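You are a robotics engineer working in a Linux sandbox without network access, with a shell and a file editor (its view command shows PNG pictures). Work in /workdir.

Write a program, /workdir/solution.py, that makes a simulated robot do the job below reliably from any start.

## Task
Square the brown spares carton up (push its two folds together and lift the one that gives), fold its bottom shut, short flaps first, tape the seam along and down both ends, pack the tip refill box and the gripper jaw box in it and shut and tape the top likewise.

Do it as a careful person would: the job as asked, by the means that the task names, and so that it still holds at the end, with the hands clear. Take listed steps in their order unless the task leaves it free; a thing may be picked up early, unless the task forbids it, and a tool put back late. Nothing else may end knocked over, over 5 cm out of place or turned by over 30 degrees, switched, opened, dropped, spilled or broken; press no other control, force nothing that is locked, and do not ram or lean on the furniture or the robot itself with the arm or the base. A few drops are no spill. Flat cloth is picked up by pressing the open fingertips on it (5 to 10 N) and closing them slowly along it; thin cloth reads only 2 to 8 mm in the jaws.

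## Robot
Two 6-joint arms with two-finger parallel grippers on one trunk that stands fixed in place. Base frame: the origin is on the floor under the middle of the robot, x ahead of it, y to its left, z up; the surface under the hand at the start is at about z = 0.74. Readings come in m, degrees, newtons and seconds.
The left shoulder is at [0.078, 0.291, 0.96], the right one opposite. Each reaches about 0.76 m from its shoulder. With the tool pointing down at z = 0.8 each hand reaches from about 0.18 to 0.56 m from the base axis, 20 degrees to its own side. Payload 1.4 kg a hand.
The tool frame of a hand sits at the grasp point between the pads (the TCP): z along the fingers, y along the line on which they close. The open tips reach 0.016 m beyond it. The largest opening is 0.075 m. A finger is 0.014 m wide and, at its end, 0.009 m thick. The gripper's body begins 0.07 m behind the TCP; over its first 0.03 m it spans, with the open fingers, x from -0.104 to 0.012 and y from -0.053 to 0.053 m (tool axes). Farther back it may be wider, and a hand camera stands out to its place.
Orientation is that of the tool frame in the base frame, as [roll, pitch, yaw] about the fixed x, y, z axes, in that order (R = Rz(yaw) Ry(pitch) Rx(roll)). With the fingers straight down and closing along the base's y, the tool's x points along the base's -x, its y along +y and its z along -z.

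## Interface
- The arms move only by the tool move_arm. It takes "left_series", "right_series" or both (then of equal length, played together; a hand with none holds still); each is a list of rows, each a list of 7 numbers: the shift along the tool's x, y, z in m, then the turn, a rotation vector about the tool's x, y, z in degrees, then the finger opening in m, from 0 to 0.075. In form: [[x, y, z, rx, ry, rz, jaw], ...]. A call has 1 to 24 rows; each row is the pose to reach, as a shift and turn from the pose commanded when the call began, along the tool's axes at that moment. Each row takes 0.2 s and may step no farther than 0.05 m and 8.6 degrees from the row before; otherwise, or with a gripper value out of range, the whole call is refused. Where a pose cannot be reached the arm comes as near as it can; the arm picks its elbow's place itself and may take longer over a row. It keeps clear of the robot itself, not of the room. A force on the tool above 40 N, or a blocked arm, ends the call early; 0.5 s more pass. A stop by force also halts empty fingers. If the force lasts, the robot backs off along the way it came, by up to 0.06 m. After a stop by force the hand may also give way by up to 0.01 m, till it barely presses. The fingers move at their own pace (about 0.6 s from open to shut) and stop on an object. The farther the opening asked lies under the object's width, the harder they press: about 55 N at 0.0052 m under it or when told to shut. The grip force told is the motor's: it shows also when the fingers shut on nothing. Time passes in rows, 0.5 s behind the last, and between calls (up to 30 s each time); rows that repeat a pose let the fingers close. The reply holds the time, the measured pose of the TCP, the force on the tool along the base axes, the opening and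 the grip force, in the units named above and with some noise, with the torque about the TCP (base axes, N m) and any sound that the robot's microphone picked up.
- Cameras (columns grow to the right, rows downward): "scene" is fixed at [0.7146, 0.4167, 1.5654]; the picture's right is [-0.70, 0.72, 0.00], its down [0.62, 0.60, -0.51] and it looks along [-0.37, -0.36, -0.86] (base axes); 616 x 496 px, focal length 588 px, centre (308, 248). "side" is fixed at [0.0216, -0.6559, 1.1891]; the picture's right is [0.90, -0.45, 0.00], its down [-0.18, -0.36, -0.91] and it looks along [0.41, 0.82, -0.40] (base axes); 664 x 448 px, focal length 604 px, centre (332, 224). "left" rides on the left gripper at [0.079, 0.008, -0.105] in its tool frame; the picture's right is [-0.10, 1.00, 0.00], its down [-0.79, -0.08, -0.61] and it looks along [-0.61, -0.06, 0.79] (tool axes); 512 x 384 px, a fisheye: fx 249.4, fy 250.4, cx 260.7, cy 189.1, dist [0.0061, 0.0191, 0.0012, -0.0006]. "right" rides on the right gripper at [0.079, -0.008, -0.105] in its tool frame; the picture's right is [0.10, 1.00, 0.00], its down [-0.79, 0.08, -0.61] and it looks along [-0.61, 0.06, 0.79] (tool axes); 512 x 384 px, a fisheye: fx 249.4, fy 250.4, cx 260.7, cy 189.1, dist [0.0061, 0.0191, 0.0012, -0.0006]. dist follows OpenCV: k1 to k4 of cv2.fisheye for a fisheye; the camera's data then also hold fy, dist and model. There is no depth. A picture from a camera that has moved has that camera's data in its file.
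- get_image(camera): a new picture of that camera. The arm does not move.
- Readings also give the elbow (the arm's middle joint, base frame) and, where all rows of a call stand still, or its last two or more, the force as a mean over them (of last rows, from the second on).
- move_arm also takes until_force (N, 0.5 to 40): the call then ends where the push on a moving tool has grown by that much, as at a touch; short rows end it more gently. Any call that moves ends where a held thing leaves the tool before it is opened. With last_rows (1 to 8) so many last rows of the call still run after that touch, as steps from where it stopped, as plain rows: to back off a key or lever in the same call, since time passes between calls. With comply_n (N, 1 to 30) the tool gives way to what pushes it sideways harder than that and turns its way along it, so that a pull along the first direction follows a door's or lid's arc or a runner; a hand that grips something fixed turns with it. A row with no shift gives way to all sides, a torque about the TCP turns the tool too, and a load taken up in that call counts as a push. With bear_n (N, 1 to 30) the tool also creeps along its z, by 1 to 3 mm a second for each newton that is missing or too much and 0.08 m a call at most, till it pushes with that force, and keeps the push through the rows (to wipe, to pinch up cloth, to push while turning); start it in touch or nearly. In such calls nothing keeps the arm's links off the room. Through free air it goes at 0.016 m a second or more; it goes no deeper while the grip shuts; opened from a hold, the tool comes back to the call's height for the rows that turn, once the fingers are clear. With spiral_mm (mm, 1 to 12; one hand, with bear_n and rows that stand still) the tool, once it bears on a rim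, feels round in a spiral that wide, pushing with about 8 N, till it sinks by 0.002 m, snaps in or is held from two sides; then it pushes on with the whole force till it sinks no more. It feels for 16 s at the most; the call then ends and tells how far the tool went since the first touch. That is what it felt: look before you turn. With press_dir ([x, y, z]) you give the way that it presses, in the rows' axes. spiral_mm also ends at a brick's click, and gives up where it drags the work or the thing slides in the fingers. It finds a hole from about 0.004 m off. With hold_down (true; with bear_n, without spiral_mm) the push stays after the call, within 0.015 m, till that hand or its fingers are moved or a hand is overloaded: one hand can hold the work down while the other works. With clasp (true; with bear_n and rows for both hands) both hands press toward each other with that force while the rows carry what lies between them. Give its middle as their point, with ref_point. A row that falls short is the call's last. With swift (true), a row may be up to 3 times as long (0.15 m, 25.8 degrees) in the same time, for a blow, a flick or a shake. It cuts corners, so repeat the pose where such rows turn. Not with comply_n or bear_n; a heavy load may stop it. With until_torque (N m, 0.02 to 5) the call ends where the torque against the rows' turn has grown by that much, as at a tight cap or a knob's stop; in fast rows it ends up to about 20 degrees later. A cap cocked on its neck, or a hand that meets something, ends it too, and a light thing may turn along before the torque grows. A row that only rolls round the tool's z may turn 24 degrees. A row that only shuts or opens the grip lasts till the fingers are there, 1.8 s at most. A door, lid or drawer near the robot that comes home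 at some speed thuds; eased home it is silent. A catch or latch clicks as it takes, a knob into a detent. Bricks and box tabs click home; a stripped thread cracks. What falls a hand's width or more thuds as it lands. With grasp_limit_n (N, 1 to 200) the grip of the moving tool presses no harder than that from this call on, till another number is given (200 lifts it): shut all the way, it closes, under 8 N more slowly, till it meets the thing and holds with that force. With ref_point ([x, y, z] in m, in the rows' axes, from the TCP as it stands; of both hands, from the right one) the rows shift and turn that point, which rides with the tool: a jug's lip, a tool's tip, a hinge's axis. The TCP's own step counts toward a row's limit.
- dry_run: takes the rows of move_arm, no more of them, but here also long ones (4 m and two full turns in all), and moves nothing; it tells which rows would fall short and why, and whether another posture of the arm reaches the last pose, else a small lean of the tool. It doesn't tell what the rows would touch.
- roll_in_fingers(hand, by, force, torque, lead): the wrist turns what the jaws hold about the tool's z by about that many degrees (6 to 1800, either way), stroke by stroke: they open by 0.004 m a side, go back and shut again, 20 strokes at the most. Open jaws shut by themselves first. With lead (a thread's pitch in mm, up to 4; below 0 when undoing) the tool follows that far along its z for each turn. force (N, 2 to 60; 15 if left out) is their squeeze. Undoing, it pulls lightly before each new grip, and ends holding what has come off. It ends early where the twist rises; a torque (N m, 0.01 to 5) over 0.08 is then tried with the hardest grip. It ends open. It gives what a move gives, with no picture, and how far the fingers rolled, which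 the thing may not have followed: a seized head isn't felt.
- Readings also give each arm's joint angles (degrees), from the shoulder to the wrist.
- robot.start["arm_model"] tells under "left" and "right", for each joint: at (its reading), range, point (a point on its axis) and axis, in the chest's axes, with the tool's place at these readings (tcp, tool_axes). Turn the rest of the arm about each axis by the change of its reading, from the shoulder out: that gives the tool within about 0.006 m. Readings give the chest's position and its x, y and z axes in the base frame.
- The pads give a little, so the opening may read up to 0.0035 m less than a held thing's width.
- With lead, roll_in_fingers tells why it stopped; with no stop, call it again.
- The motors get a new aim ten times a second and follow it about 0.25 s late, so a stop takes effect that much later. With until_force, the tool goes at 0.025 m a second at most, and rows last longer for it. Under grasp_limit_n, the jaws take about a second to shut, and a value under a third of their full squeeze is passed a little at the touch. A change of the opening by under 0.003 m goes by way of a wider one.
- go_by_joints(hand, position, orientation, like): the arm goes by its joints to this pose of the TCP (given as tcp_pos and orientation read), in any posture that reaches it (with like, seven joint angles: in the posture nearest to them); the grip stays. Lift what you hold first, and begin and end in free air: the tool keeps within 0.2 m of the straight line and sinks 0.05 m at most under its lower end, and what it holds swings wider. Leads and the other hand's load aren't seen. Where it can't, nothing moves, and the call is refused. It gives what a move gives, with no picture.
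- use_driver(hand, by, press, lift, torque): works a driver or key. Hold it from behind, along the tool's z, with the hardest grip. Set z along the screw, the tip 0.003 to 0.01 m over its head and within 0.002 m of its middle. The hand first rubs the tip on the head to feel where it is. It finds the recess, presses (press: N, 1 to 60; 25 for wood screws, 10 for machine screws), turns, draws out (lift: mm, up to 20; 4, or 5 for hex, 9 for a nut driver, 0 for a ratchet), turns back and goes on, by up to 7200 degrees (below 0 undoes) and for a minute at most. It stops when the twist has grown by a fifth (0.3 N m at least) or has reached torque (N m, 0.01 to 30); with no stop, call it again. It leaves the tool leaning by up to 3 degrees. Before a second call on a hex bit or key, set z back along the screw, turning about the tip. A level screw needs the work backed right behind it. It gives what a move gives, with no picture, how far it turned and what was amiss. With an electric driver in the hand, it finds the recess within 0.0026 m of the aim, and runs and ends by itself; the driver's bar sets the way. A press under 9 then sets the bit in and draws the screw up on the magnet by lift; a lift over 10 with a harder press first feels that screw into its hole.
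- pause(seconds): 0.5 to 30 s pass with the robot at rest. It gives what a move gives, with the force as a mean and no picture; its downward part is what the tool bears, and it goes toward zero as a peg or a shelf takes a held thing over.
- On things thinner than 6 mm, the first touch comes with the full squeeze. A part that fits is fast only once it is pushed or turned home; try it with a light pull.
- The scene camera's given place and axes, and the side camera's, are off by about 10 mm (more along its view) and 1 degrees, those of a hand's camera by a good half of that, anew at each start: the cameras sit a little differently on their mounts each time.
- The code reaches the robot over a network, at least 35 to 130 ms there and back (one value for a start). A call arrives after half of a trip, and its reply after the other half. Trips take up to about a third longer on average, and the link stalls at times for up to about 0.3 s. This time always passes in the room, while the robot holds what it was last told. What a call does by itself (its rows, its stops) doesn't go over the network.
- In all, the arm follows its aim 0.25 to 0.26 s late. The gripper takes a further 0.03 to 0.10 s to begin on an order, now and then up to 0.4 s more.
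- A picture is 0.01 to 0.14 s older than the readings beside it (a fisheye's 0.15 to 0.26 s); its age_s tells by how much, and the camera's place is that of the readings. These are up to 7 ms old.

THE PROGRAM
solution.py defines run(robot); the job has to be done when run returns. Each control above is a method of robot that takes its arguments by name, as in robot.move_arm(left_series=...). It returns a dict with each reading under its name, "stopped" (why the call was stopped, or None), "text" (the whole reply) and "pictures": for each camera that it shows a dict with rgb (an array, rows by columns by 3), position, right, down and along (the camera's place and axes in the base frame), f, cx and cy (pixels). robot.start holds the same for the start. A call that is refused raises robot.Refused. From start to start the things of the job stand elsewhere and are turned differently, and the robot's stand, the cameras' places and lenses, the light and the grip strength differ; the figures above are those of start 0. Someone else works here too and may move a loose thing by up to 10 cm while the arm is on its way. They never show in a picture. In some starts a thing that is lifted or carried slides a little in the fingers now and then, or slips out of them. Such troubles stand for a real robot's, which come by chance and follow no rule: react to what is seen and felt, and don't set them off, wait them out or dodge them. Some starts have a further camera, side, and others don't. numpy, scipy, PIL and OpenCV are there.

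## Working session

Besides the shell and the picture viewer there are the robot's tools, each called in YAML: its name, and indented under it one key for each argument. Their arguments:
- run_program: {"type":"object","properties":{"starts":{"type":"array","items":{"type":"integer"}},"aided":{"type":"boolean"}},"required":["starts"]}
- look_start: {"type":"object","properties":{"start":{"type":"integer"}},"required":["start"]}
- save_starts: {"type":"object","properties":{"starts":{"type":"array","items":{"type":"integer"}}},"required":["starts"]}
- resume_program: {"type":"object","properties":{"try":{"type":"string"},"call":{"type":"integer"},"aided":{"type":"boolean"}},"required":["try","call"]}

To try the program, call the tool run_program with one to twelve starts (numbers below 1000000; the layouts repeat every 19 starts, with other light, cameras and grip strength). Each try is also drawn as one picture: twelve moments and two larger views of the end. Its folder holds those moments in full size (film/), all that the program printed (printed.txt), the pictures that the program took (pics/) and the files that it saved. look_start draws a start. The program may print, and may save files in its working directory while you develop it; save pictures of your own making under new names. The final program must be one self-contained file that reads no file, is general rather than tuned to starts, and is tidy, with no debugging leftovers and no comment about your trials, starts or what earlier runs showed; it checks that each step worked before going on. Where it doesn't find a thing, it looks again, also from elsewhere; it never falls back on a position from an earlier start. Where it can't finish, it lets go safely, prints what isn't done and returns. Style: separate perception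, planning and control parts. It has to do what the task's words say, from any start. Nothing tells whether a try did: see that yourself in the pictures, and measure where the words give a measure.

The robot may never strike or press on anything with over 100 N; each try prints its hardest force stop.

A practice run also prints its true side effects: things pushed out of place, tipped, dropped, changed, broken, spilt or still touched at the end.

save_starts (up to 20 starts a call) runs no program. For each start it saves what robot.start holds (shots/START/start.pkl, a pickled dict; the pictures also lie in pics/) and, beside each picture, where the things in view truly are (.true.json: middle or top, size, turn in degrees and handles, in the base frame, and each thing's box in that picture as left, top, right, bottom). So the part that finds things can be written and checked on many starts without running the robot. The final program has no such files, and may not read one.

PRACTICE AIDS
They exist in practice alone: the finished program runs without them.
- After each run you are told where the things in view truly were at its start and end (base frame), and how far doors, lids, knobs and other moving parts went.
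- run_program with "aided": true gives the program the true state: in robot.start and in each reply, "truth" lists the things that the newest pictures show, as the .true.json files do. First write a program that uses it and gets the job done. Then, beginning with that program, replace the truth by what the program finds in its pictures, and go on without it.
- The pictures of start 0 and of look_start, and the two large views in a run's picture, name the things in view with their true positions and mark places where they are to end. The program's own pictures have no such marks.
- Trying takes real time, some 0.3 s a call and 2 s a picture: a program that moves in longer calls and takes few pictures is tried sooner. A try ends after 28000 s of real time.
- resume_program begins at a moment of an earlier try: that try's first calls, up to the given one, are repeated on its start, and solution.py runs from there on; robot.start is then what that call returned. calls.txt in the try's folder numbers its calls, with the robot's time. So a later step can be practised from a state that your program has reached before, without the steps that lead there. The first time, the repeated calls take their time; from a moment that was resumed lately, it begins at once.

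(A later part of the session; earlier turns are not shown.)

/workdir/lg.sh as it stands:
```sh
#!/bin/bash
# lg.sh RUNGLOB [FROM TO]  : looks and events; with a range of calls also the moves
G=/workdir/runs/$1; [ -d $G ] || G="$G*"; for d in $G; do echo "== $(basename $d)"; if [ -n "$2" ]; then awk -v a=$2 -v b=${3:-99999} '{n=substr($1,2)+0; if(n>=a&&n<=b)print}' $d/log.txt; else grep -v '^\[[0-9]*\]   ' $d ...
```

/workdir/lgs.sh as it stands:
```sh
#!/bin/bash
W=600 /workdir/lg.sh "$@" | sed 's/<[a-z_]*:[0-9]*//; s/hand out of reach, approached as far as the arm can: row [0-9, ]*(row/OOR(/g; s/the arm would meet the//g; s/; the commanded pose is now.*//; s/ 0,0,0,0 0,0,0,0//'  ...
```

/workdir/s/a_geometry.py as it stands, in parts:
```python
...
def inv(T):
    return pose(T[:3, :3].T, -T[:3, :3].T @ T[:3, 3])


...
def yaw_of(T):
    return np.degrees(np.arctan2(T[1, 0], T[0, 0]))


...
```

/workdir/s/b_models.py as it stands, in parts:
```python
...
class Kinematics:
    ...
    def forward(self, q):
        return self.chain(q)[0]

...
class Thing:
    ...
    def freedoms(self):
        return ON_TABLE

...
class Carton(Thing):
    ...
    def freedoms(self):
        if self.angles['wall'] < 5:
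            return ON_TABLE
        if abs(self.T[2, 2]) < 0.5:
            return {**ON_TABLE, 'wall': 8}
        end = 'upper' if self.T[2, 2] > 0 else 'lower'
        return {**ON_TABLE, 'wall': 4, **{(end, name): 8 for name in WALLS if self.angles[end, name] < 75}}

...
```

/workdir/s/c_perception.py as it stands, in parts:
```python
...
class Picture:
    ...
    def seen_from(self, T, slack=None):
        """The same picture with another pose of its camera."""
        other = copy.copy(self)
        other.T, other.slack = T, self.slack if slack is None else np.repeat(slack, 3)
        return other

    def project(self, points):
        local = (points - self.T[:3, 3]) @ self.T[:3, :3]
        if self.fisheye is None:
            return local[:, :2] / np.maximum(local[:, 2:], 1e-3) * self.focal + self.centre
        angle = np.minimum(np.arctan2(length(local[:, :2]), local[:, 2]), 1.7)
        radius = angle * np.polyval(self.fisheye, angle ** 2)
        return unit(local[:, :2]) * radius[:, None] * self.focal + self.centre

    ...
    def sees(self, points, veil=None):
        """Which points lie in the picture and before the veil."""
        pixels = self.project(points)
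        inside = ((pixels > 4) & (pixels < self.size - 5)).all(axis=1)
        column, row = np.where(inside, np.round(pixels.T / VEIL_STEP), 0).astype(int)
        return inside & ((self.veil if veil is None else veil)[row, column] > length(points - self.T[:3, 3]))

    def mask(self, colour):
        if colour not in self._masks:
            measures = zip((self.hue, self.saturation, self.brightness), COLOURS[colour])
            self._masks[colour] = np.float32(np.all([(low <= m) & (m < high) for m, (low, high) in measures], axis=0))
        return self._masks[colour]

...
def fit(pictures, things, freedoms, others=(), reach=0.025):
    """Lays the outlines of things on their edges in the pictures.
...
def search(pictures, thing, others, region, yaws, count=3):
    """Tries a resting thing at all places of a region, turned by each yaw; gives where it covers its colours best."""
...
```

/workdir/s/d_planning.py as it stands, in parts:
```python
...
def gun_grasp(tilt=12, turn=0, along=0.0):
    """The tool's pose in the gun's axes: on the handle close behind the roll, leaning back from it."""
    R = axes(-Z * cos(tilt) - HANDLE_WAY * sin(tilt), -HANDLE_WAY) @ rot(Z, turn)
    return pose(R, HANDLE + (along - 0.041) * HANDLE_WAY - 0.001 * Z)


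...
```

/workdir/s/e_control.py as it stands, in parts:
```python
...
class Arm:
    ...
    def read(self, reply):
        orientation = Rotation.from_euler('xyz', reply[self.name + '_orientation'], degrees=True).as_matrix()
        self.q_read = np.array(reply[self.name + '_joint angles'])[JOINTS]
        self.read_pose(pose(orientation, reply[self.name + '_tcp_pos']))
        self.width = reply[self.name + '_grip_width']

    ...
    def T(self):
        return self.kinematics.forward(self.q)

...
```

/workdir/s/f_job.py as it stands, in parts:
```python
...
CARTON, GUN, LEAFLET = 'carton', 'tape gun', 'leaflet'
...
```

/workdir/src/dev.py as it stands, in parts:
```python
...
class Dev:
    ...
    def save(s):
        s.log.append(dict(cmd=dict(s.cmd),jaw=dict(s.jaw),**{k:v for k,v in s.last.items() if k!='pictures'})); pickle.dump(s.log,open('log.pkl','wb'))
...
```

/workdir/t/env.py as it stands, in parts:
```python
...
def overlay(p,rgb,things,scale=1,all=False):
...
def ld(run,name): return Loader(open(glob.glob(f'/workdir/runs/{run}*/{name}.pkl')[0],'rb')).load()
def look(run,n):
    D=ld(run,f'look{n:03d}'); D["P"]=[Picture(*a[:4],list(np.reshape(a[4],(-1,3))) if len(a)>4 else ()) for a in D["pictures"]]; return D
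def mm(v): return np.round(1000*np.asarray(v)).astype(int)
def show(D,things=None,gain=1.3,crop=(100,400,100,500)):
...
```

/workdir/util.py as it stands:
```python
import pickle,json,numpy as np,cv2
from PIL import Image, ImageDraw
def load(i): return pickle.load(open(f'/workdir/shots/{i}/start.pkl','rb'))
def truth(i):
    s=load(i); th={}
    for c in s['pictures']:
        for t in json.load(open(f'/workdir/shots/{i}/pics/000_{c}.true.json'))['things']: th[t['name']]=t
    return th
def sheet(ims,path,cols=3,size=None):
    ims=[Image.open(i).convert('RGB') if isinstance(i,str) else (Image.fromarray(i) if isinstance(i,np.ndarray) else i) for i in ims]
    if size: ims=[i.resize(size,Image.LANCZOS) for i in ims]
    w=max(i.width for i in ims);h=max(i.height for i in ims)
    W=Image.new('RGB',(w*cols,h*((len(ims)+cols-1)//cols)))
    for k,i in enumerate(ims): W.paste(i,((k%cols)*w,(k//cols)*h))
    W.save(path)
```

```bash
cd /workdir; export OMP_NUM_THREADS=1; C=220 ./lgs.sh 067_start33 | tail -12;  echo; C=220 ./lgs.sh 067_start35 | tail -12
```

```text
[648] L62 confirm:82 carton seen 1s [426 -46 795] y-31 up1.0 w93 0,97,-5,83 90,97,90,97 err [-1 -4 2] 0.6 truew93 0,95,-1,79 90,90,90,90
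[664] L63 find:69 carton seen 1s [430 -35 795] y-33 up1.0 w93 -0,97,0,83 90,97,90,97 err [2 -2 2] 0.5 truew93 0,95,1,79 90,90,90,90
[673] L64 confirm:82 carton seen 0s [429 -35 795] y-33 up1.0 w93 -1,97,0,83 90,97,90,97 err [1 -2 2] 0.7 truew93 0,95,1,79 90,90,90,90
[687] L65 find:69 carton seen 2s [435 -35 795] y-33 up1.0 w93 49,97,-0,83 90,97,90,97 err [5 0 2] 0.4 truew93 51,95,-1,85 90,90,90,90
[695] L66 confirm:82 carton seen 1s [426 -35 795] y-33 up1.0 w92 53,97,-2,83 90,97,90,97 err [-3 -1 2] 0.7 truew93 51,95,-1,85 90,90,90,90
[704] L67 find:69 carton seen 2s [440 -32 795] y-33 up1.0 w91 49,97,51,83 90,97,90,97 err [6 -2 2] 0.5 truew92 51,95,51,88 90,90,90,90
[710] L68 confirm:82 tape gun seen 87/98 s3.4 0s [294 -603 769] y0 err [-6 -1 0] 0.0
[717] INTERRUPTED go:142 stopped in row 22 (right hand): the held thing left the tool
[727] L69 find:69 tape gun seen 215/245 s3.5 8s [591 -333 769] y3
[737] L70 confirm:82 carton seen 1s [432 -31 795] y-34 up1.0 w91 52,97,52,83 90,97,90,97 err [-2 0 2] 0.1 truew92 51,95,51,88 90,90,90,90
[748] L71 find:69 carton seen 1s [424 -35 795] y-32 up1.0 w92 48,97,64,83 90,97,90,97 err [4 -3 2] 0.5 truew92 51,95,51,88 90,90,90,90
[752] END 1374s cpu 278

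[334] L31 find:69 carton seen 2s [442 -30 862] y-33 up1.0 w87 52,97,54,97 0,0,0,0 err [5 -1 1] 0.3 truew87 52,95,51,95 2,0,2,0
[340] L32 confirm:82 tape gun seen 118/129 s3.4 0s [382 -620 769] y6 err [-3 -8 0] 0.1
[349] L33 measure_grasp:166 grasp 23/24 [1.9 -0.9 -0.2 0.2 3.3 -0.6]
[355] L34 confirm:82 carton seen 1s [435 -29 862] y-34 up1.0 w87 49,97,55,97 0,0,0,0 err [-2 1 1] 0.5 truew87 52,95,51,95 2,0,2,0
[359] L35 confirm:82 carton seen 1s [434 -23 862] y-34 up1.0 w87 90,97,90,97 0,0,0,0 err [-3 4 1] 0.1 truew87 90,95,90,95 1,0,2,0
[380] INTERRUPTED go:142 stopped in row 24 (right hand): the held thing left the tool
[390] L36 find:69 carton seen 2s [440 -25 862] y-34 up1.0 w87 90,97,90,97 0,0,0,0 err [4 2 1] 0.1 truew87 90,95,90,95 2,0,0,0
[395] L37 find:69 tape gun lost 7s [392 -578 769] y-7
[399] L38 find:69 tape gun lost 18s [392 -578 769] y-7
[403] L39 find:69 tape gun lost 25s [392 -578 769] y-7
[408] L40 find:69 tape gun lost 28s [392 -578 769] y-7
[412] END 808s cpu 208
```

```bash
cd /workdir; export OMP_NUM_THREADS=1; cat > tmp/q.py <<'E'
exec(open('t/env.py').read())
D=look('067_start21',7)
print(D['truth'].get('gripper jaw box'), [ (p.gains, len(p.all_gains)) for p in D['P']])
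t=D['true']; 
r=show(D,[t],crop=(0,496,0,616)); print(r.found,r.expected,r.scatter, mm(r.things[0].T[:3,3]))
for p in D['P']:
    px=p.project(t.T[None,:3,3]+[0,0,0.018]); print(px, p.sees(t.T[None,:3,3]))
E
python3 tmp/q.py
```

```text
{'name': 'gripper jaw box', 'centre': [0.536, -0.48, 0.758], 'size': [0.125, 0.05, 0.036], 'yaw': -148.0, 'tilt': 0, 'foot_top_z': [0.74, 0.776], 'n': 85} [(array([1.3, 1.2, 1.2], dtype=float32), 22), (array([1., 1., 1.], dtype=float32), 13), (array([1.2, 1.1, 1.1], dtype=float32), 13), (array([1., 1., 1.], dtype=float32), 23), (array([0.9, 0.9, 0.9], dtype=float32), 14), (array([1.3, 1.2, 1.2], dtype=float32), 14)]
[38] [92.] 0.008259955569648888 [ 534 -504  758]
[[379.9 163.9]] [ True]
[[ -4.7 208.6]] [False]
[[219.2 189.1]] [ True]
[[379.9 163.9]] [False]
[[  85.3 -235.8]] [False]
[[391.1 -29.7]] [False]
```

View /workdir/tmp/a.png

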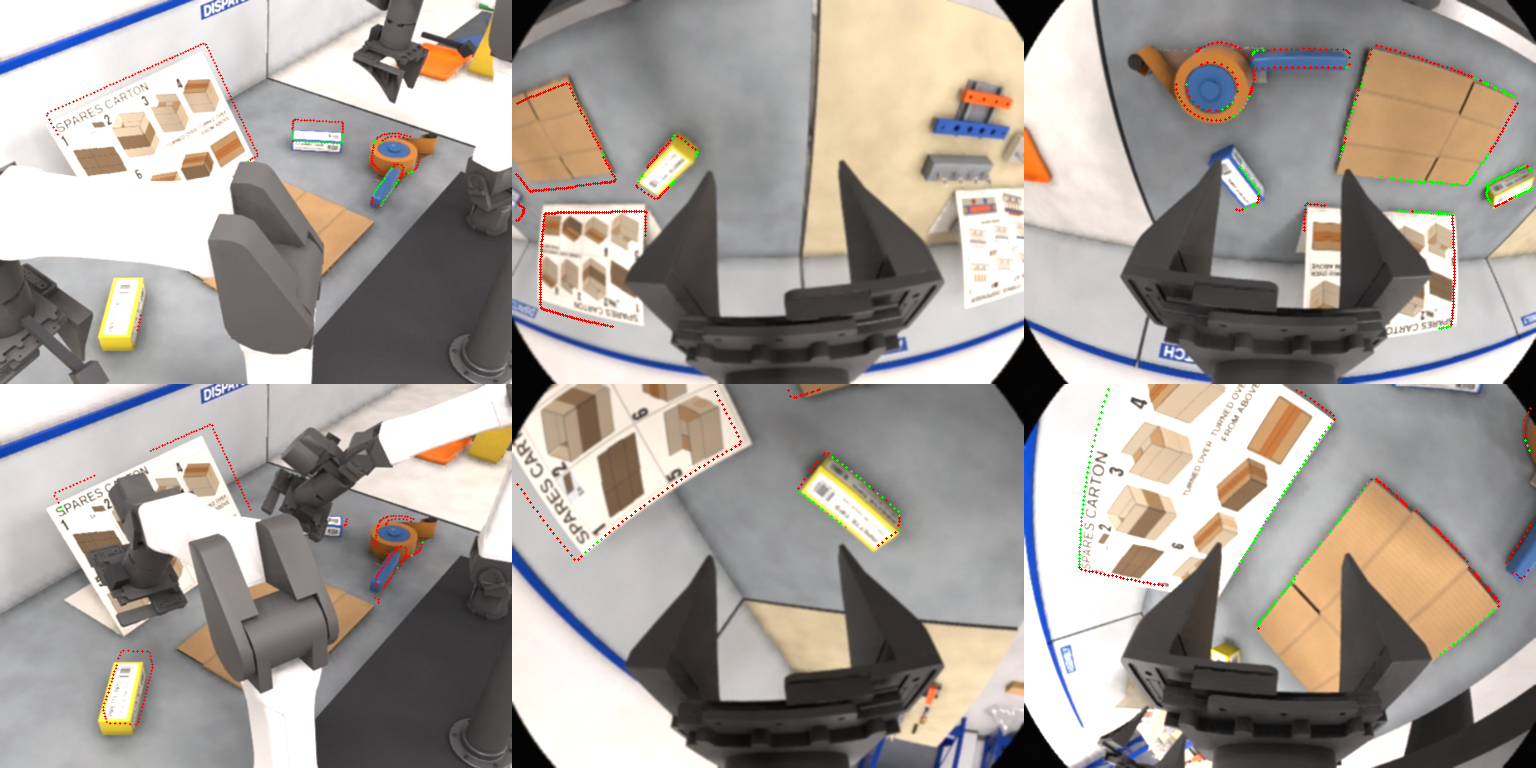

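```bash
cd /workdir; export OMP_NUM_THREADS=1; ls runs/067_start21/pics | grep scene | grep png | tr '\n' ' '; cat t/sheet.py; grep -h calib runs/06[567]*/log.txt | grep -v "calibrate:" | cut -c1-230
```

```text
000_scene.png 001_scene.png 007_scene.png 014_scene.png 017_scene.png 020_scene.png 023_scene.png 027_scene.png 030_scene.png 035_scene.png 038_scene.png 041_scene.png 048_scene.png 051_scene.png 055_scene.png 060_scene.png 063_scene.png 066_scene.png 069_scene.png 072_scene.png 075_scene.png 080_scene.png 086_scene.png 092_scene.png 098_scene.png 104_scene.png 110_scene.png import sys,glob,cv2,numpy as np
run,ns=sys.argv[1],sys.argv[2].split(','); crop=list(map(int,sys.argv[3].split(','))) if len(sys.argv)>3 else None; W=int(sys.argv[4]) if len(sys.argv)>4 else 400
ims=[]
for n in ns:
    f=sorted(glob.glob(f'/workdir/runs/{run}*/w{int(n):04d}_*.jpg')) if n.isdigit() else sorted(glob.glob(f'/workdir/runs/{run}*/{n}*'))
    for g in f:
        if g.endswith('json'): continue
        im=cv2.imread(g)
        if crop and crop[1]: im=im[crop[0]:crop[1],crop[2]:crop[3]]
        im=cv2.resize(im,(W,int(W*0.8)),interpolation=cv2.INTER_AREA if im.shape[1]>W else cv2.INTER_CUBIC); cv2.putText(im,n[-8:],(3,14),0,0.5,(0,0,255),1); ims.append(im)
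k=max(1,1600//W)
while len(ims)%k and len(ims)>k: ims.append(ims[0]*0)
cv2.imwrite('/workdir/tmp/a.png',np.vstack([np.hstack(ims[i:i+k]) for i in range(0,len(ims),k)]))
[55] calib lllllllllLrrrrrrrrrRS [-0.   0.3  0.2 -0.8  0.7  1.6] [-1.1 -0.1  0.7 -0.5 -0.9  0.6] [-5.3  1.1 -6.5 -0.4  0.  -0.1] [0.  3.6 7.1 0.2 0.  0.3] [ 0.5 -3.9 -0.4  0.3 -0.3 -0.2] err [ 4 -2  0]
[55] calib llllllllLrrrrrrrrrRS [ 2.   0.1  0.2 -1.3  2.5 -1.9] [-0.7  0.8 -0.5  2.   2.4 -0.1] [ -9.3   3.9 -17.1  -0.1   0.7   1. ] [-1.2  6.1 -9.7 -0.2  0.   0.3] [-0.5  0.3  9.8  0.1  0.5 -0. ] err [ 1 -8  0]
[57] calib lllllllllLrrrrrrrrRS [ 0.9  0.3  0.5  0.1  3.4 -2.7] [-0.2 -0.3  0.8 -0.2 -0.7  0.6] [-5.   3.8 -7.5 -0.3  0.5  0.4] [ 2.1 -6.6  1.6 -0.2  0.   0.4] [-1.4 -4.7 -6.9  0.1  0.1 -0.2] err [-2  5  0]
[68] calib llllllllLrrrrrrrrrRS [-0.3  0.4 -0.1  0.5  3.   0.6] [ 0.1  0.3 -0.5 -1.4 -1.  -0.1] [ 5.  -9.6 17.6 -0.2  0.3 -0.7] [-0.8  1.3  9.6  0.1  0.1  0.4] [ 0.7 -2.6  2.9 -0.3  0.2 -0.3] err [6 7 0]
[68] calib llllllllLrrrrrrrrrRS [ 0.1  0.1  0.1  0.5  1.5 -0.9] [ 1.1  0.4 -0.1 -0.4  1.9 -2. ] [ 4.5  8.4 -9.5 -0.2 -1.  -0. ] [-0.8 -0.7 -1.5  0.   0.4  0.8] [ 3.  -1.   0.3 -0.5  0.1 -0.5] err [1 3 0]
[72] calib lllllllllLrrrrrrrrrR [ 1.3 -0.   0.  -1.   1.1  3.5] [-1.   0.3  0.7  0.8  0.  -2.5] [0. 0. 0. 0. 0. 0.] [ 3.5  5.5  2.1 -0.4 -0.3 -0.3] [  1.8  -3.1 -11.5  -0.4   0.6  -0.2] err [ 1 -7  0]
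[67] calib lllllllllLrrrrrrrrrS [ 0.3 -0.2  0.9 -0.2  0.1 -1.2] [-1.3  0.8  0.1  2.  -2.1 -0.4] [-4.3  6.4 -7.   0.5  0.8 -0.2] [ 2.8 -1.7 -5.5 -0.1  0.2  0.8] [ -6.2  -5.8 -23.4  -0.2   0.2   0.2] err [-4  1  0]
[55] calib lllllllllLrrrrrrrrrRS [-1.   0.4 -0.  -1.1 -1.7  2.1] [-0.1 -0.5  1.1 -2.  -0.4 -1. ] [ -1.8  -2.3 -29.    0.6  -0.1  -0.1] [ -1.6  -0.7 -17.1  -0.3  -0.4  -0.1] [-5.3  0.4  2.4 -0.4 -0.1 -0.5] err [6 0 0]
[55] calib lllllllllLrrrrrrrrrRS [ 2.1 -0.   0.2 -1.6  2.6 -1.8] [-0.8  0.7 -0.3  1.8  2.4 -0.1] [ -9.9   3.3 -16.8  -0.1   0.7   1. ] [-0.8  6.1 -9.7 -0.1 -0.2  0.3] [-0.6  0.6  9.8  0.1  0.5 -0. ] err [ 1 -9  0]
[68] calib llllllllLrrrrrrrrrRS [-0.3  0.5 -0.3  0.5  3.1  0.6] [ 0.1  0.3 -0.5 -1.4 -1.  -0.1] [ 4.9 -9.4 17.3 -0.2  0.3 -0.7] [-0.7  1.4  9.6  0.2  0.   0.4] [ 0.9 -2.6  2.8 -0.3  0.2 -0.3] err [6 6 0]
[63] calib lllllllllLrrrrrrrrrRS [-0.8  0.3  0.5 -0.7  0.3  2.2] [ 0.1  0.5 -0.3 -1.6 -0.5 -0.4] [ 5.2 -6.7 -0.7  1.5  0.7 -0.5] [ 2.   0.6 -1.6 -0.1  0.3  0.2] [  4.5  -0.4 -10.1  -0.6   0.4   0.3] err [6 3 0]
[74] calib lllllllllLrrrrrrrrrR [ 1.3 -0.   0.2 -1.3  0.3  1.9] [-1.3  0.   1.1  0.7  0.4 -1.2] [0. 0. 0. 0. 0. 0.] [ 2.6 -4.5  2.1 -0.4 -0.1  0.2] [-5.4 -5.6 13.7 -0.3 -0.1 -0.7] err [  1 -10   0]
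[59] calib lllllllllLrrrrrrrrrRS [ 1.8  0.3  0.2  0.5  1.  -6.2] [-1.2  0.5 -0.1  3.3  0.5 -1.1] [-5.6 -2.7 -6.7 -0.1 -0.2  0.6] [-5.4  1.7 -5.5 -0.8 -0.3  0.5] [ 2.8  2.8  5.4 -0.1  0.2  0. ] err [-10  -6   0]
[54] calib llllllllLrrrrrrrrRS [-0.2  0.2 -0.1 -1.9  0.4 -0.4] [-0.2  0.4 -0.2 -2.2 -1.  -3.9] [ -1.4  -7.9 -12.    0.4  -0.4   0.1] [-1.8 -1.   2.4 -0.3 -0.2  0.2] [-1.  -5.5 -7.3  0.2  0.8  0.1] err [11  1  0]
[58] calib lllllllllLrrrrrrrrrRS [-0.7  0.2  0.3 -0.2  1.5 -0.7] [ 0.3  0.4 -0.6 -1.2 -1.4 -0.6] [ 15.2  -5.2 -12.7  -0.1  -0.7   0.7] [-3.1 -2.1  6.  -0.1 -0.1  0.4] [7.2 2.2 8.9 0.2 0.4 0.1] err [7 7 0]
[55] calib lllllllllLrrrrrrrrrRS [-1.   0.3  0.2  0.1  0.8  2.4] [-0.3  0.9 -1.  -0.9 -1.8 -1.1] [ 10.   -0.8 -24.7   1.2  -0.4  -1.2] [-1.6 -1.1  4.4 -0.4  0.2  0.2] [-3.4  0.  -0.9 -0.6  0.1 -0.5] err [9 4 0]
[72] calib lllllllllLrrrrrrrrrR [ 0.6 -0.4  1.5  0.5 -0.7  0.9] [-1.   0.1  1.1  3.1  0.7  2.4] [0. 0. 0. 0. 0. 0.] [-7.4  2.   1.7 -0.1  0.2  0.3] [-1.3 -6.7 -3.6  0.7 -0.1 -0.1] err [-13  -5   0]
[73] calib lllllllllLrrrrrrrrrR [ 2.   0.3  0.1  0.5  1.5 -2.4] [-1.5  0.5  0.4  3.8  0.  -1.9] [0. 0. 0. 0. 0. 0.] [-4.7 -2.9  2.1  0.1 -0.2  0.3] [-6.4  0.4  3.5 -0.   0.4 -0.1] err [-9 -8  0]
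[67] calib lllllllllLrrrrrrrrrS [ 0.3 -0.2  0.9 -0.2  0.1 -1.2] [-1.4  0.8  0.2  2.  -2.1 -0.4] [-4.7  6.4 -7.9  0.5  0.9 -0.1] [ 2.5 -1.7 -5.4 -0.1  0.2  0.8] [ -6.6  -6.  -23.5  -0.2   0.2   0.3] err [-4  0  0]
[54] calib lllllllllLrrrrrrrrrRS [-1.   0.3  0.  -1.2 -1.7  2. ] [-0.2 -0.5  1.1 -2.  -0.5 -0.9] [ -0.2   1.6 -26.5   0.8  -0.2  -0.2] [ -1.9  -0.5 -17.1  -0.2  -0.3  -0.1] [-5.1  0.4  2.5 -0.4 -0.1 -0.5] err [6 0 0]
[68] calib lllllllllLrrrrrrrrrRS [ 2.1  0.2  0.  -1.2  2.4 -1.5] [-0.9  0.8 -0.5  2.   2.4  0.5] [-11.8  13.9 -24.4  -0.8   1.1   0.3] [ 0.7 -1.2  6.  -0.1  0.1  0.5] [-3.8 -1.8 -4.7 -0.3  0.  -0.3] err [ 1 -9  0]
[75] calib lllllllllLrrrrrrrrrR [ 0.7 -0.5  1.5  0.8 -0.7  1.6] [-1.  -0.   1.2  3.3  0.7  2.5] [0. 0. 0. 0. 0. 0.] [-2.  -1.5 -4.4  0.   0.3  0.3] [ 0.1  1.3 -7.9  0.2  0.1  0. ] err [-15  -6   0]
[58] calib lllllllllLrrrrrrrrrRS [-1.   0.3  0.3 -0.3  0.3  2.4] [ 0.1  0.5 -0.6 -1.3 -0.4 -0.8] [  8.6   5.5 -15.   -0.7   0.4  -0. ] [ 1.4 -6.2 -7.8 -0.1  0.2  0.3] [-1.8 -0.5 -3.9  0.   0.1 -0.6] err [6 3 0]
[76] calib lllllllllLrrrrrrrrrR [ 1.1  0.   0.5 -1.9 -0.1  0.8] [-1.3 -0.2  0.9  1.4  0.3 -0.3] [0. 0. 0. 0. 0. 0.] [ 5.3 -2.5 -8.5 -0.2 -0.3  0.2] [-2.4 -3.1 -2.4  0.5  0.  -0.1] err [  3 -10   0]
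[55] calib lllllllllLrrrrrrrrrRS [ 1.6  0.4  0.1  0.5  1.  -6.1] [-1.1  1.  -0.3  3.2  0.5 -0.6] [  0.5  -4.3 -14.1  -0.1   0.3   1. ] [-0.2 -2.9  0.8 -0.3 -0.3  0.2] [-5.4 -2.9 -8.7 -0.4 -0.1 -0.3] err [-9 -5  0]
[72] calib lllllllllLrrrrrrrrR [-0.1  0.3  0.  -1.9  0.5 -0.1] [-0.1  0.1 -0.2 -2.4 -1.1 -3.8] [0. 0. 0. 0. 0. 0.] [ 2.3 -0.8 -7.7 -0.4 -0.1  0.5] [ 1.1 -0.2  1.6  0.3  0.7  0.4] err [11  2  0]
[53] calib lllllllllLrrrrrrrrrRS [-0.6  0.5  0.1 -0.3  1.6 -1.1] [ 0.2  0.3 -0.4 -1.5 -1.5 -0.6] [ 4.7  9.9 -1.3 -0.6 -0.3 -0.4] [-0.6 -1.6 -3.8 -0.5 -0.3  0.4] [ 2.3  1.2 -1.4 -0.   0.3 -0.4] err [7 7 0]
[56] calib lllllllllLrrrrrrrrrRS [-0.9  0.   0.6 -0.1  0.8  2.5] [-0.2  0.9 -0.9 -1.  -1.8 -0.7] [ 2.3 16.6 -7.3 -1.2 -0.2 -0.5] [ 5.1 -1.9  2.6  0.3 -0.1  0.2] [-6.4  4.9 -3.8  0.3  0.3 -0.1] err [7 5 0]
```

```bash
cd /workdir; export OMP_NUM_THREADS=1; python3 t/sheet.py 067_start21 pics/000_scene,pics/001_scene,pics/007_scene,pics/014_scene,pics/020_scene,pics/030_scene,pics/038_scene,pics/048_scene,pics/055_scene,pics/063_scene,pics/072_scene,pics/075_scene 0,0,0,0 400
```

```text
(no output)
```

View /workdir/tmp/a.png

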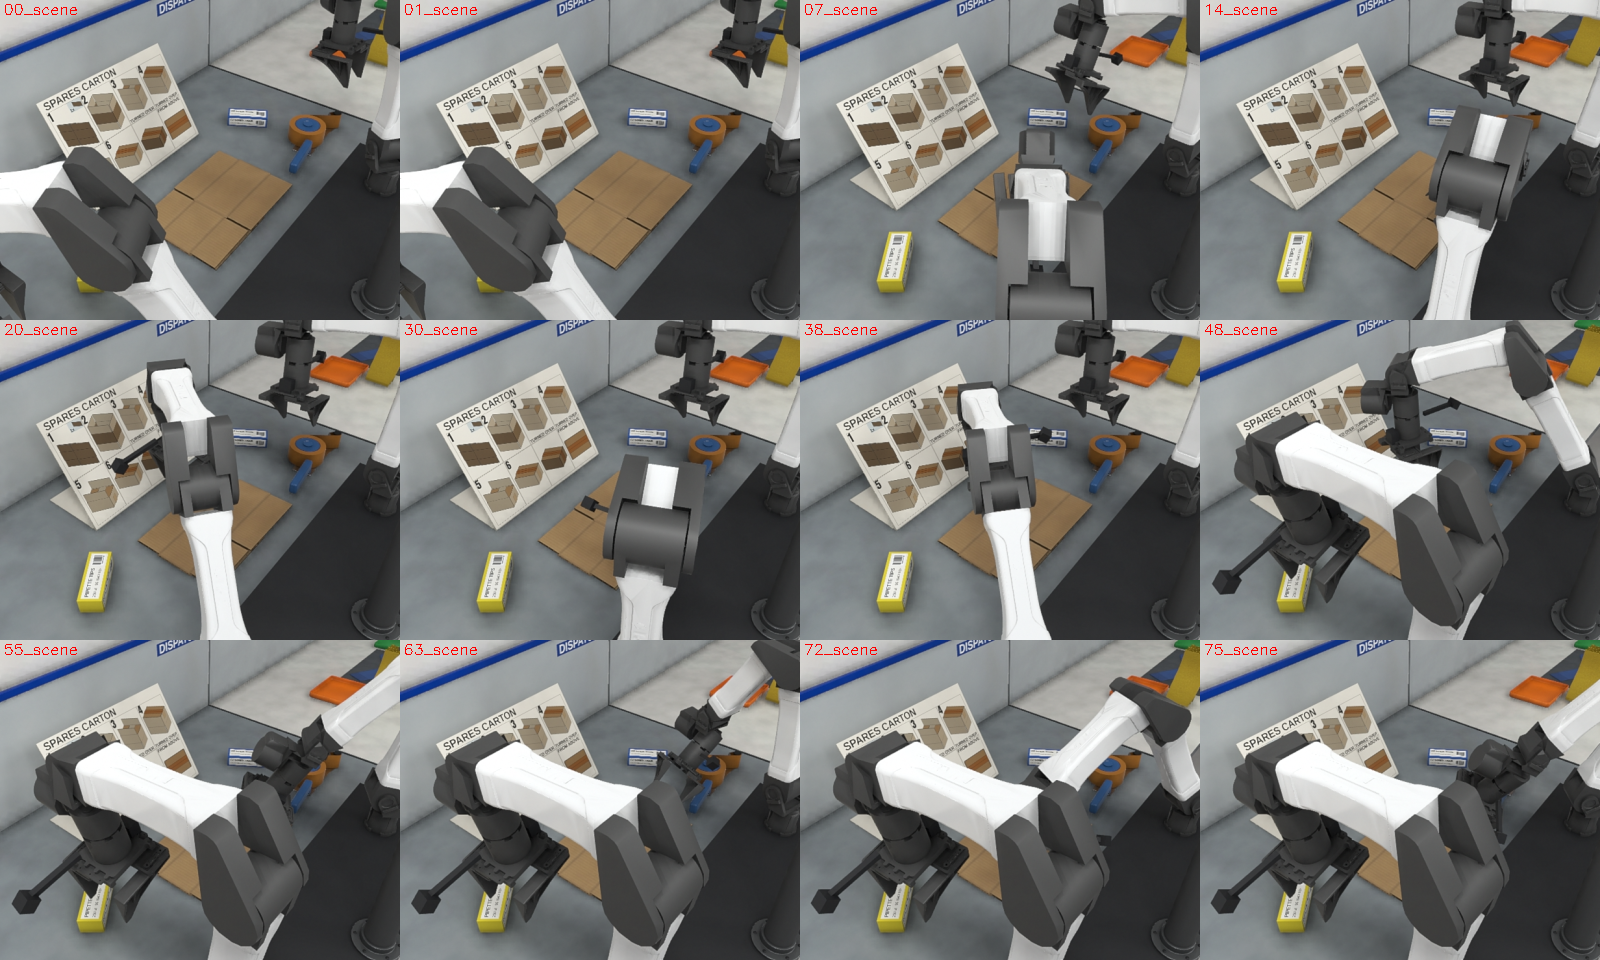

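```bash
cd /workdir; export OMP_NUM_THREADS=1; cat > tmp/q.py <<'E'
exec(open('t/env.py').read())
for n in (7,8,9,10):
    D=look('067_start21',n); t=D['true']; g=D['guesses'][0]
    r=fit(D['P'],[t],[t.freedoms()],D['others']); print(n,'true fit',r.found,r.expected,round(1000*r.scatter,1), mm(r.things[0].T[:3,3]))
    for p in D['P'][-3:]:
        r=fit([p],[t],[t.freedoms()],D['others']); print('    ',r.found,r.expected, mm(r.things[0].T[:3,3]))
    for pl in search(D['P'],g,D['others'],D['more'][0],np.arange(-90,90,6.)):
        r=fit(D['P'],[pl],[pl.freedoms()],D['others']); print('  cand',mm(pl.T[:3,3]),round(yaw_of(pl.T)),r.found,r.expected,mm(r.things[0].T[:3,3]))
ims=[]
for p in D['P']:
    c=p.project(t.T[None,:3,3])[0].astype(int)
    if not p.sees(t.T[None,:3,3]+[0,0,.02])[0]: continue
    r=fit([p],[t],[t.freedoms()],D['others']); q=p.seen_from(r.cameras[0])
    im=overlay(q,np.clip(p.rgb*1.2,0,255).astype(np.uint8),r.things,4); m=cv2.resize((p.mask('blue')*255).astype(np.uint8),None,fx=4,fy=4)[...,None].repeat(3,2)
    f=lambda im: cv2.getRectSubPix(im,(320,240),(float(c[0]*4),float(c[1]*4)))
    ims.append(np.vstack([f(im),f(m)]))
Image.fromarray(np.hstack(ims[:5])).save('tmp/a.png')
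E
python3 tmp/q.py
```

```text
7 true fit [38] [92.] 8.3 [ 534 -504  758]
     [0.] [0.] [ 536 -480  758]
     [0.] [0.] [ 536 -480  758]
     [0.] [0.] [ 536 -480  758]
  cand [ 525 -485  758] 30 [38] [94.] [ 533 -504  758]
  cand [ 530 -475  758] 6 [38] [92.] [ 533 -504  758]
  cand [ 520 -485  758] 60 [25] [88.] [ 538 -504  758]
8 true fit [96] [215.] 4.0 [ 523 -496  758]
     [0.] [0.] [ 536 -480  758]
     [28] [52.] [ 499 -457  758]
     [35] [52.] [ 522 -494  758]
  cand [ 530 -495  758] 30 [90] [215.] [ 525 -500  758]
  cand [ 525 -490  758] 6 [96] [215.] [ 523 -496  758]
  cand [ 520 -485  758] 54 [96] [215.] [ 523 -496  758]
9 true fit [143] [291.] 3.1 [ 519 -493  758]
     [0.] [0.] [ 536 -480  758]
     [9] [16.] [ 505 -467  758]
     [35] [52.] [ 514 -489  758]
  cand [ 525 -495  758] 24 [139] [294.] [ 521 -496  758]
  cand [ 525 -490  758] 48 [140] [291.] [ 519 -492  758]
  cand [ 525 -495  758] 0 [139] [294.] [ 521 -496  758]
10 true fit [208] [360.] 2.7 [ 520 -492  758]
     [13] [17.] [ 529 -474  758]
     [0.] [0.] [ 536 -480  758]
     [52] [52.] [ 523 -490  758]
  cand [ 530 -490  758] 30 [204] [362.] [ 521 -494  758]
  cand [ 515 -490  758] 6 [208] [360.] [ 520 -493  758]
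  cand [ 520 -490  758] 54 [204] [360.] [ 520 -492  758]
```

View /workdir/tmp/a.png

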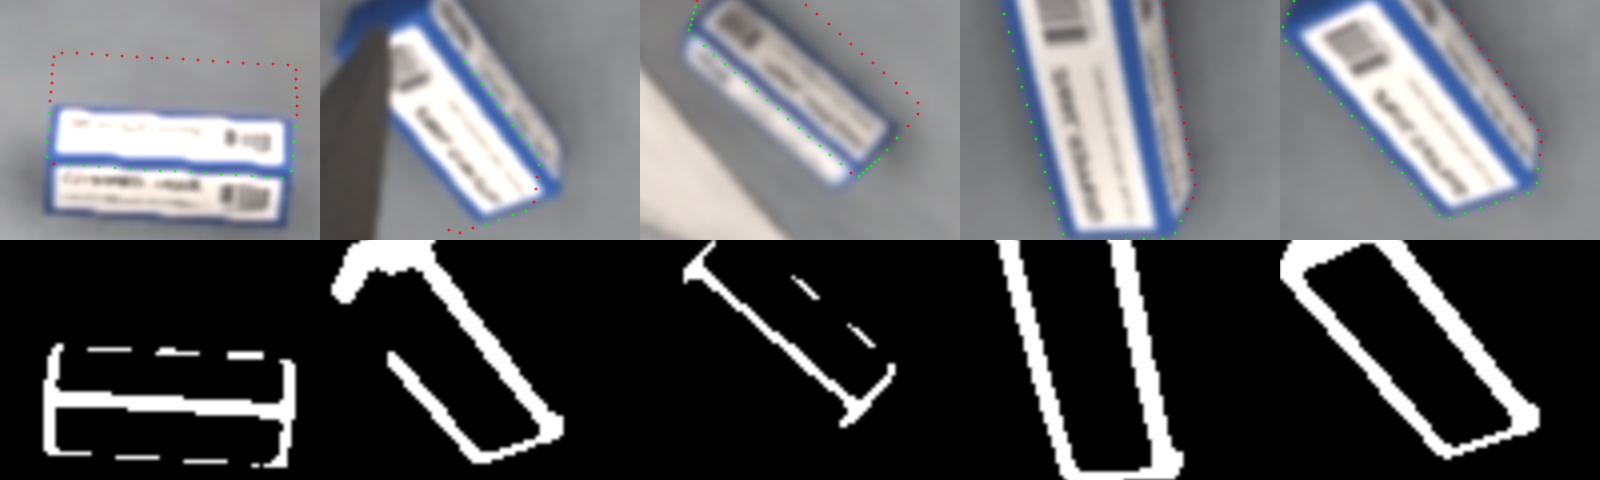

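```bash
cd /workdir; export OMP_NUM_THREADS=1; cat > tmp/q.py <<'E'
exec(open('t/env.py').read())
ims=[]
for run,n in (('067_start33',69),('067_start35',37),('067_start35',39)):
    D=look(run,n); print(D['truth'].get('blue tape gun'), mm(D['guesses'][0].T[:3,3]))
    ims.append(np.hstack([cv2.resize(np.clip(p.rgb*1.2,0,255).astype(np.uint8),(512,384)) for p in D['P'][-3:]]))
Image.fromarray(np.vstack(ims)).save('tmp/a.png')
E
python3 tmp/q.py; grep -h "held thing" runs/06*/log.txt | grep INTERR | cut -c1-120; grep -l "held thing" runs/06*/log.txt; ls runs | tr '\n' ' '
```

```text
{'name': 'blue tape gun', 'centre': [0.616, -0.171, 0.769], 'size': [0.307, 0.125, 0.058], 'yaw': -78.0, 'tilt': 0, 'foot_top_z': [0.74, 0.798], 'handles': [[0.58, -0.083, 0.769]], 'n': 721} [ 594 -124  769]
{'name': 'blue tape gun', 'centre': [0.638, -0.245, 0.777], 'size': [0.307, 0.125, 0.058], 'yaw': -6.0, 'tilt': 159, 'foot_top_z': [0.717, 0.837], 'handles': [[0.548, -0.219, 0.764]], 'n': 391} [ 392 -578  769]
{'name': 'blue tape gun', 'centre': [0.638, -0.245, 0.777], 'size': [0.307, 0.125, 0.058], 'yaw': -6.0, 'tilt': 159, 'foot_top_z': [0.717, 0.837], 'handles': [[0.548, -0.219, 0.764]], 'n': 391} [ 392 -578  769]
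[833] INTERRUPTED pack:656 stopped in row 1 (left hand): the held thing left the tool; the commanded pose is now the mea
[450] INTERRUPTED tape:546<close_end:461 stopped in row 15 (right hand): the held thing left the tool; the commanded pos
[98] INTERRUPTED go:134<put:172 stopped in row 2 (right hand): the held thing left the tool; the commanded pose is now t
[115] INTERRUPTED go:134<put:172 stopped in row 3 (right hand): the held thing left the tool; the commanded pose is now 
[706] INTERRUPTED go:142<put:180 stopped in row 24 (right hand): the held thing left the tool; the commanded pose is now
[533] INTERRUPTED go:142<pack:684 stopped in row 1 (left hand): the held thing left the tool; the commanded pose is now 
[726] INTERRUPTED go:142<tape:571 stopped in row 7 (right hand): the held thing left the tool; the commanded pose is now
[758] INTERRUPTED go:142<tape:571 stopped in row 8 (right hand): the held thing left the tool; the commanded pose is now
[91] INTERRUPTED go:142<put:180 stopped in row 8 (right hand): the held thing left the tool; the commanded pose is now t
[487] INTERRUPTED go:142<pack:689 stopped in row 8 (left hand): the held thing left the tool; the commanded pose is now 
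[717] INTERRUPTED go:142<tape:574 stopped in row 22 (right hand): the held thing left the tool; the commanded pose is no
[94] INTERRUPTED pick:160<shift:205 stopped in row 3 (left hand): the held thing left the tool; the commanded pose is no
[380] INTERRUPTED go:142<put:180 stopped in row 24 (right hand): the held thing left the tool; the commanded pose is now
runs/062_start5/log.txt
runs/062_start8/log.txt
runs/064_start8/log.txt
runs/065_start7/log.txt
runs/065_start9/log.txt
runs/066_start7/log.txt
runs/067_start33/log.txt
runs/067_start35/log.txt
060_start2 061_start2 062_start3 062_start5 062_start6 062_start8 063_start0 064_start3 064_start5 064_start6 064_start8 065_start0 065_start1 065_start10 065_start11 065_start12 065_start4 065_start7 065_start9 066_start1 066_start11 066_start13 066_start14 066_start15 066_start16 066_start17 066_start18 066_start2 066_start3 066_start7 066_start9 067_start20 067_start21 067_start32 067_start33 067_start34 067_start35 067_start36 067_start37 
```

View /workdir/tmp/a.png

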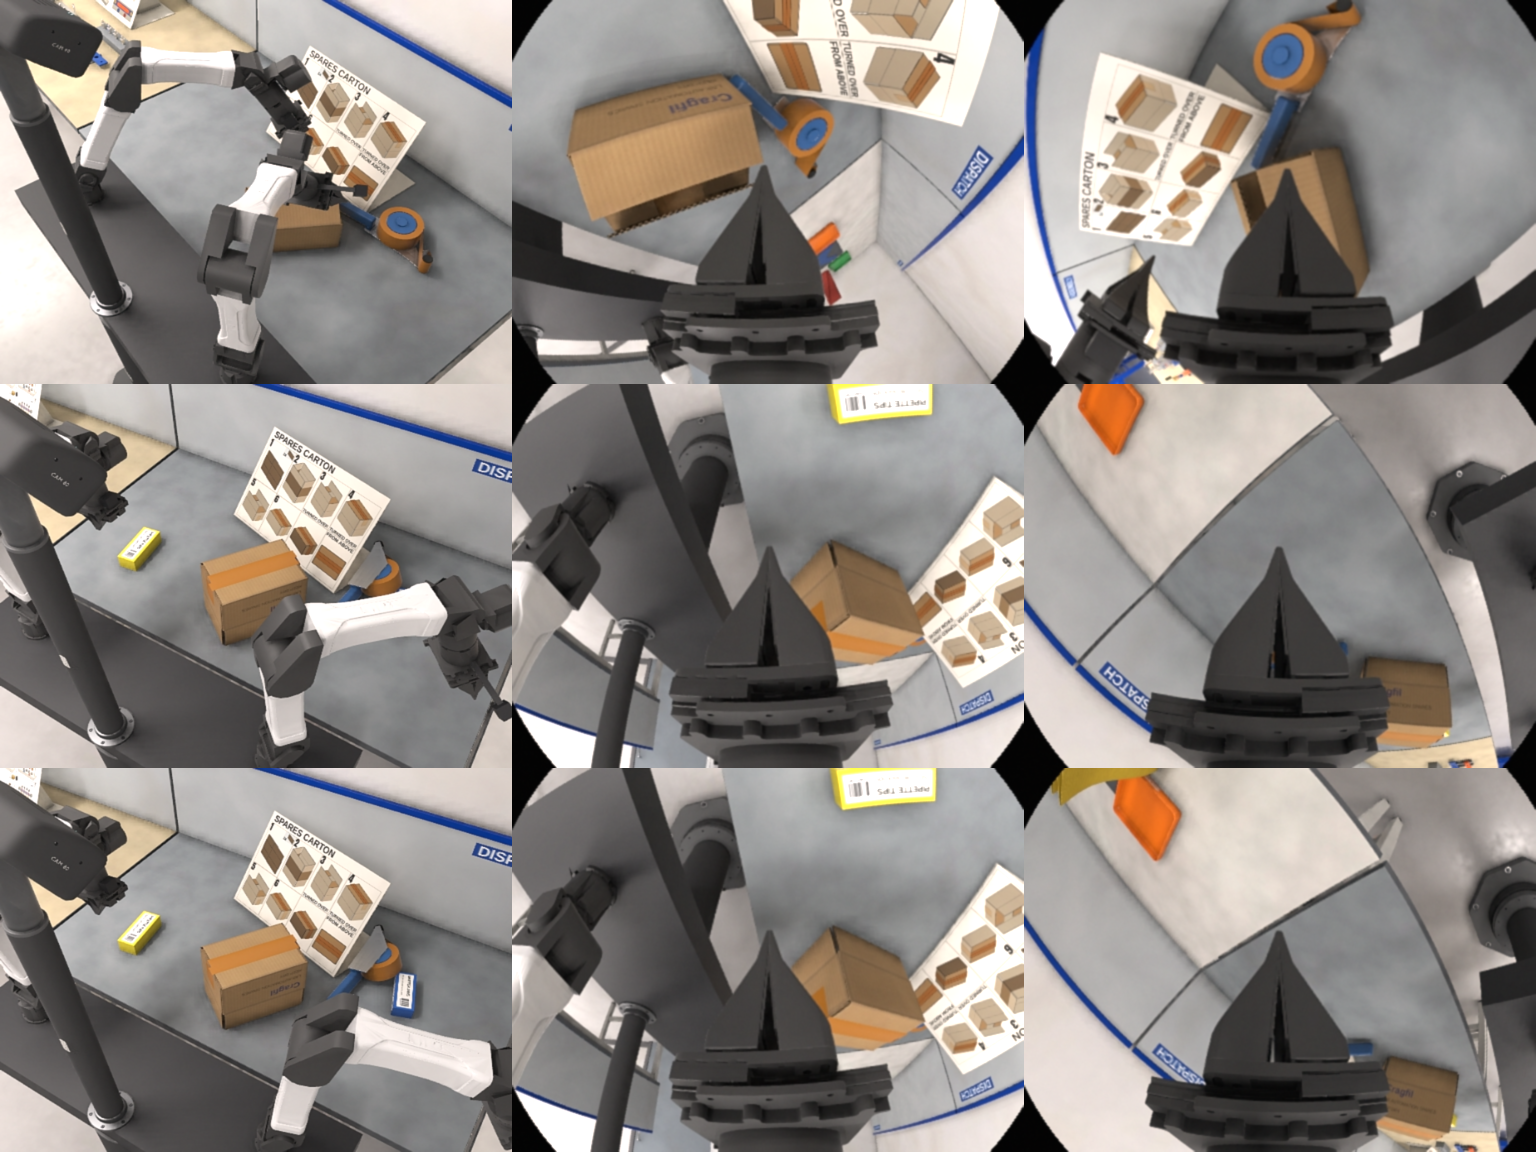

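```bash
cd /workdir; export OMP_NUM_THREADS=1; C=200 ./lgs.sh 067_start35 376 392; grep -E "^ *(378|379|380|381|382) " runs/067_start35/calls.txt | cut -c1-200; cat > tmp/q.py <<'E'
exec(open('t/env.py').read())
for run,a,b in (('067_start35',340,348),('067_start35',376,382),('067_start33',712,720),('067_start34',0,2000)):
    try: M=ld(run,'moves')
    except Exception as e: print(e); continue
    for m in M:
        if a<=m['n']<=b and m['h']=='right' and m['load']==GUN and (b<2000 or m['w'].startswith(('go','pick','put'))):
            T=K['right'].forward(m['q']); G=T@inv(gun_grasp()); print(run,m['n'],m['w'],m['rows'],'tcp',mm(T[:3,3]),'roller',mm(G[:3,3]),'z',G[:3,2],'q',m['q'].round())
E
python3 tmp/q.py
```

```text
== 067_start35
[376] tape:609 l e[-1 4 -6] w0 F[2 0 0] | [436 -28 861] y-34 r0 p0 w87 90,97,90,95
[378] tape:610 l e[-1 3 0] w0 F[1 -1 1] 
[379] tape:611 r e[0 0 -4] w22 F[-2 -1 -6] 
[380] INTERRUPTED go:142 stopped in row 24 (right hand): the held thing left the tool
[380] go:142 r e[0 0 0] w0 F[0 0 -1] 
[382] back_off:224 l e[0 0 0] w0 F[1 -1 0] r e[3 3 6] w0 F[-1 0 0] 
[385] view:58 l e[-3 -1 0] w0 F[0 0 -1] 
[386] view:58 r e[-2 0 -1] w0 F[1 0 -1] 
[390] L36 find:69 carton seen 2s [440 -25 862] y-34 up1.0 w87 90,97,90,97 0,0,0,0 err [4 2 1] 0.1 truew87 90,95,90,95 2,0,0,0
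[391] view:58 l e[3 1 -3] w0 F[0 0 -1] | [436 -28 861] y-34 r0 p0 w87 90,95,90,95
[392] view:58 r e[2 -3 1] w0 F[2 0 0] | [436 -28 860] y-34 r0 p-0 w87 90,95,90,95
378 667.7 s move_arm
379 671.6 s move_arm
380 678.1 s move_arm
381 679.7 s pause
382 680.5 s move_arm
067_start35 346 pick:160<take_gun:568 3 tcp [ 373 -427  815] roller [ 389 -618  815] z [-0. -0.  1.] q [ -11.   18.  128.   29.  100. -115.]
067_start35 347 go:142<tape:574 20 tcp [ 591 -124 1149] roller [ 562 -108  960] z [-0.5 -0.8 -0. ] q [  6.  25.  67.  16.  41. -13.]
067_start35 348 tape:575<close_end:484 2 tcp [ 591 -124 1141] roller [ 560 -106  952] z [-0.5 -0.8 -0. ] q [  6.  25.  69.  14.  40. -13.]
067_start35 379 tape:611<close_end:484 15 tcp [ 399    5 1176] roller [395  17 985] z [-0.6 -0.8 -0.1] q [ 36.  -9. 104.   3.  72.  -9.]
067_start35 380 go:142<put:180 26 tcp [ 416 -389  884] roller [ 393 -579  863] z [-0.3 -0.1  1. ] q [ -5.   9. 122.  31.  96. -96.]
067_start33 716 pick:160<take_gun:568 3 tcp [ 301 -409  816] roller [ 300 -601  815] z [-0. -0.  1.] q [  -9.    6.  143.   28.  100. -108.]
067_start33 717 go:142<tape:574 21 tcp [ 598 -132 1115] roller [ 595 -118  924] z [-0.5 -0.8 -0.1] q [  5.  23.  82.  -3.  40. -16.]
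067_start34 274 pick:160<take_gun:568 3 tcp [ 246 -392  817] roller [ 235 -584  817] z [-0. -0.  1.] q [  -6.   -7.  155.   27.  101. -102.]
067_start34 275 go:142<tape:574 23 tcp [ 583 -132 1146] roller [ 553 -116  957] z [-0.6 -0.8 -0. ] q [  5.  23.  71.  15.  40. -14.]
067_start34 309 go:142<put:180 23 tcp [ 305 -399  810] roller [ 248 -582  804] z [-0. -0.  1.] q [ -6.  13. 136.  32.  99. -89.]
067_start34 310 put:181<stow_gun:618 3 tcp [ 304 -399  776] roller [ 247 -583  772] z [ 0. -0.  1.] q [ -7.  19. 138.  24. 100. -89.]
067_start34 311 put:182<stow_gun:618 1 tcp [ 307 -400  776] roller [ 250 -583  771] z [-0. -0.  1.] q [ -6.  19. 138.  23. 100. -89.]
067_start34 312 put:182<stow_gun:618 1 tcp [ 309 -401  778] roller [ 252 -584  773] z [-0. -0.  1.] q [ -7.  19. 137.  24. 100. -89.]
067_start34 313 put:183<stow_gun:618 3 tcp [ 310 -404  765] roller [ 253 -587  764] z [-0. -0.  1.] q [ -7.  22. 138.  20. 101. -89.]
067_start34 613 pick:160<take_gun:568 3 tcp [ 312 -408  818] roller [ 263 -593  821] z [-0.  0.  1.] q [ -7.  12. 135.  32. 102. -91.]
067_start34 614 go:142<tape:574 21 tcp [ 578 -131 1078] roller [ 548 -113  889] z [-0.6 -0.8 -0. ] q [  6.  21.  90.  -2.  42. -13.]
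067_start34 648 go:142<put:180 23 tcp [ 256 -394  812] roller [ 249 -586  813] z [ 0. -0.  1.] q [  -6.   -1.  152.   28.  101. -103.]
067_start34 649 put:181<stow_gun:618 3 tcp [ 252 -394  778] roller [ 245 -585  778] z [ 0. -0.  1.] q [  -6.    8.  155.   17.  101. -103.]
067_start34 650 put:182<stow_gun:618 1 tcp [ 259 -395  778] roller [ 252 -587  779] z [ 0. -0.  1.] q [  -6.    8.  154.   15.  101. -103.]
067_start34 651 put:182<stow_gun:618 1 tcp [ 261 -396  779] roller [ 254 -587  782] z [ 0. -0.  1.] q [  -6.    8.  154.   16.  101. -103.]
067_start34 652 put:182<stow_gun:618 1 tcp [ 259 -395  781] roller [ 253 -587  783] z [ 0. -0.  1.] q [  -6.    7.  154.   16.  102. -103.]
067_start34 653 put:183<stow_gun:618 3 tcp [ 258 -397  767] roller [ 251 -589  771] z [0. 0. 1.] q [  -6.   12.  155.   11.  102. -103.]
```

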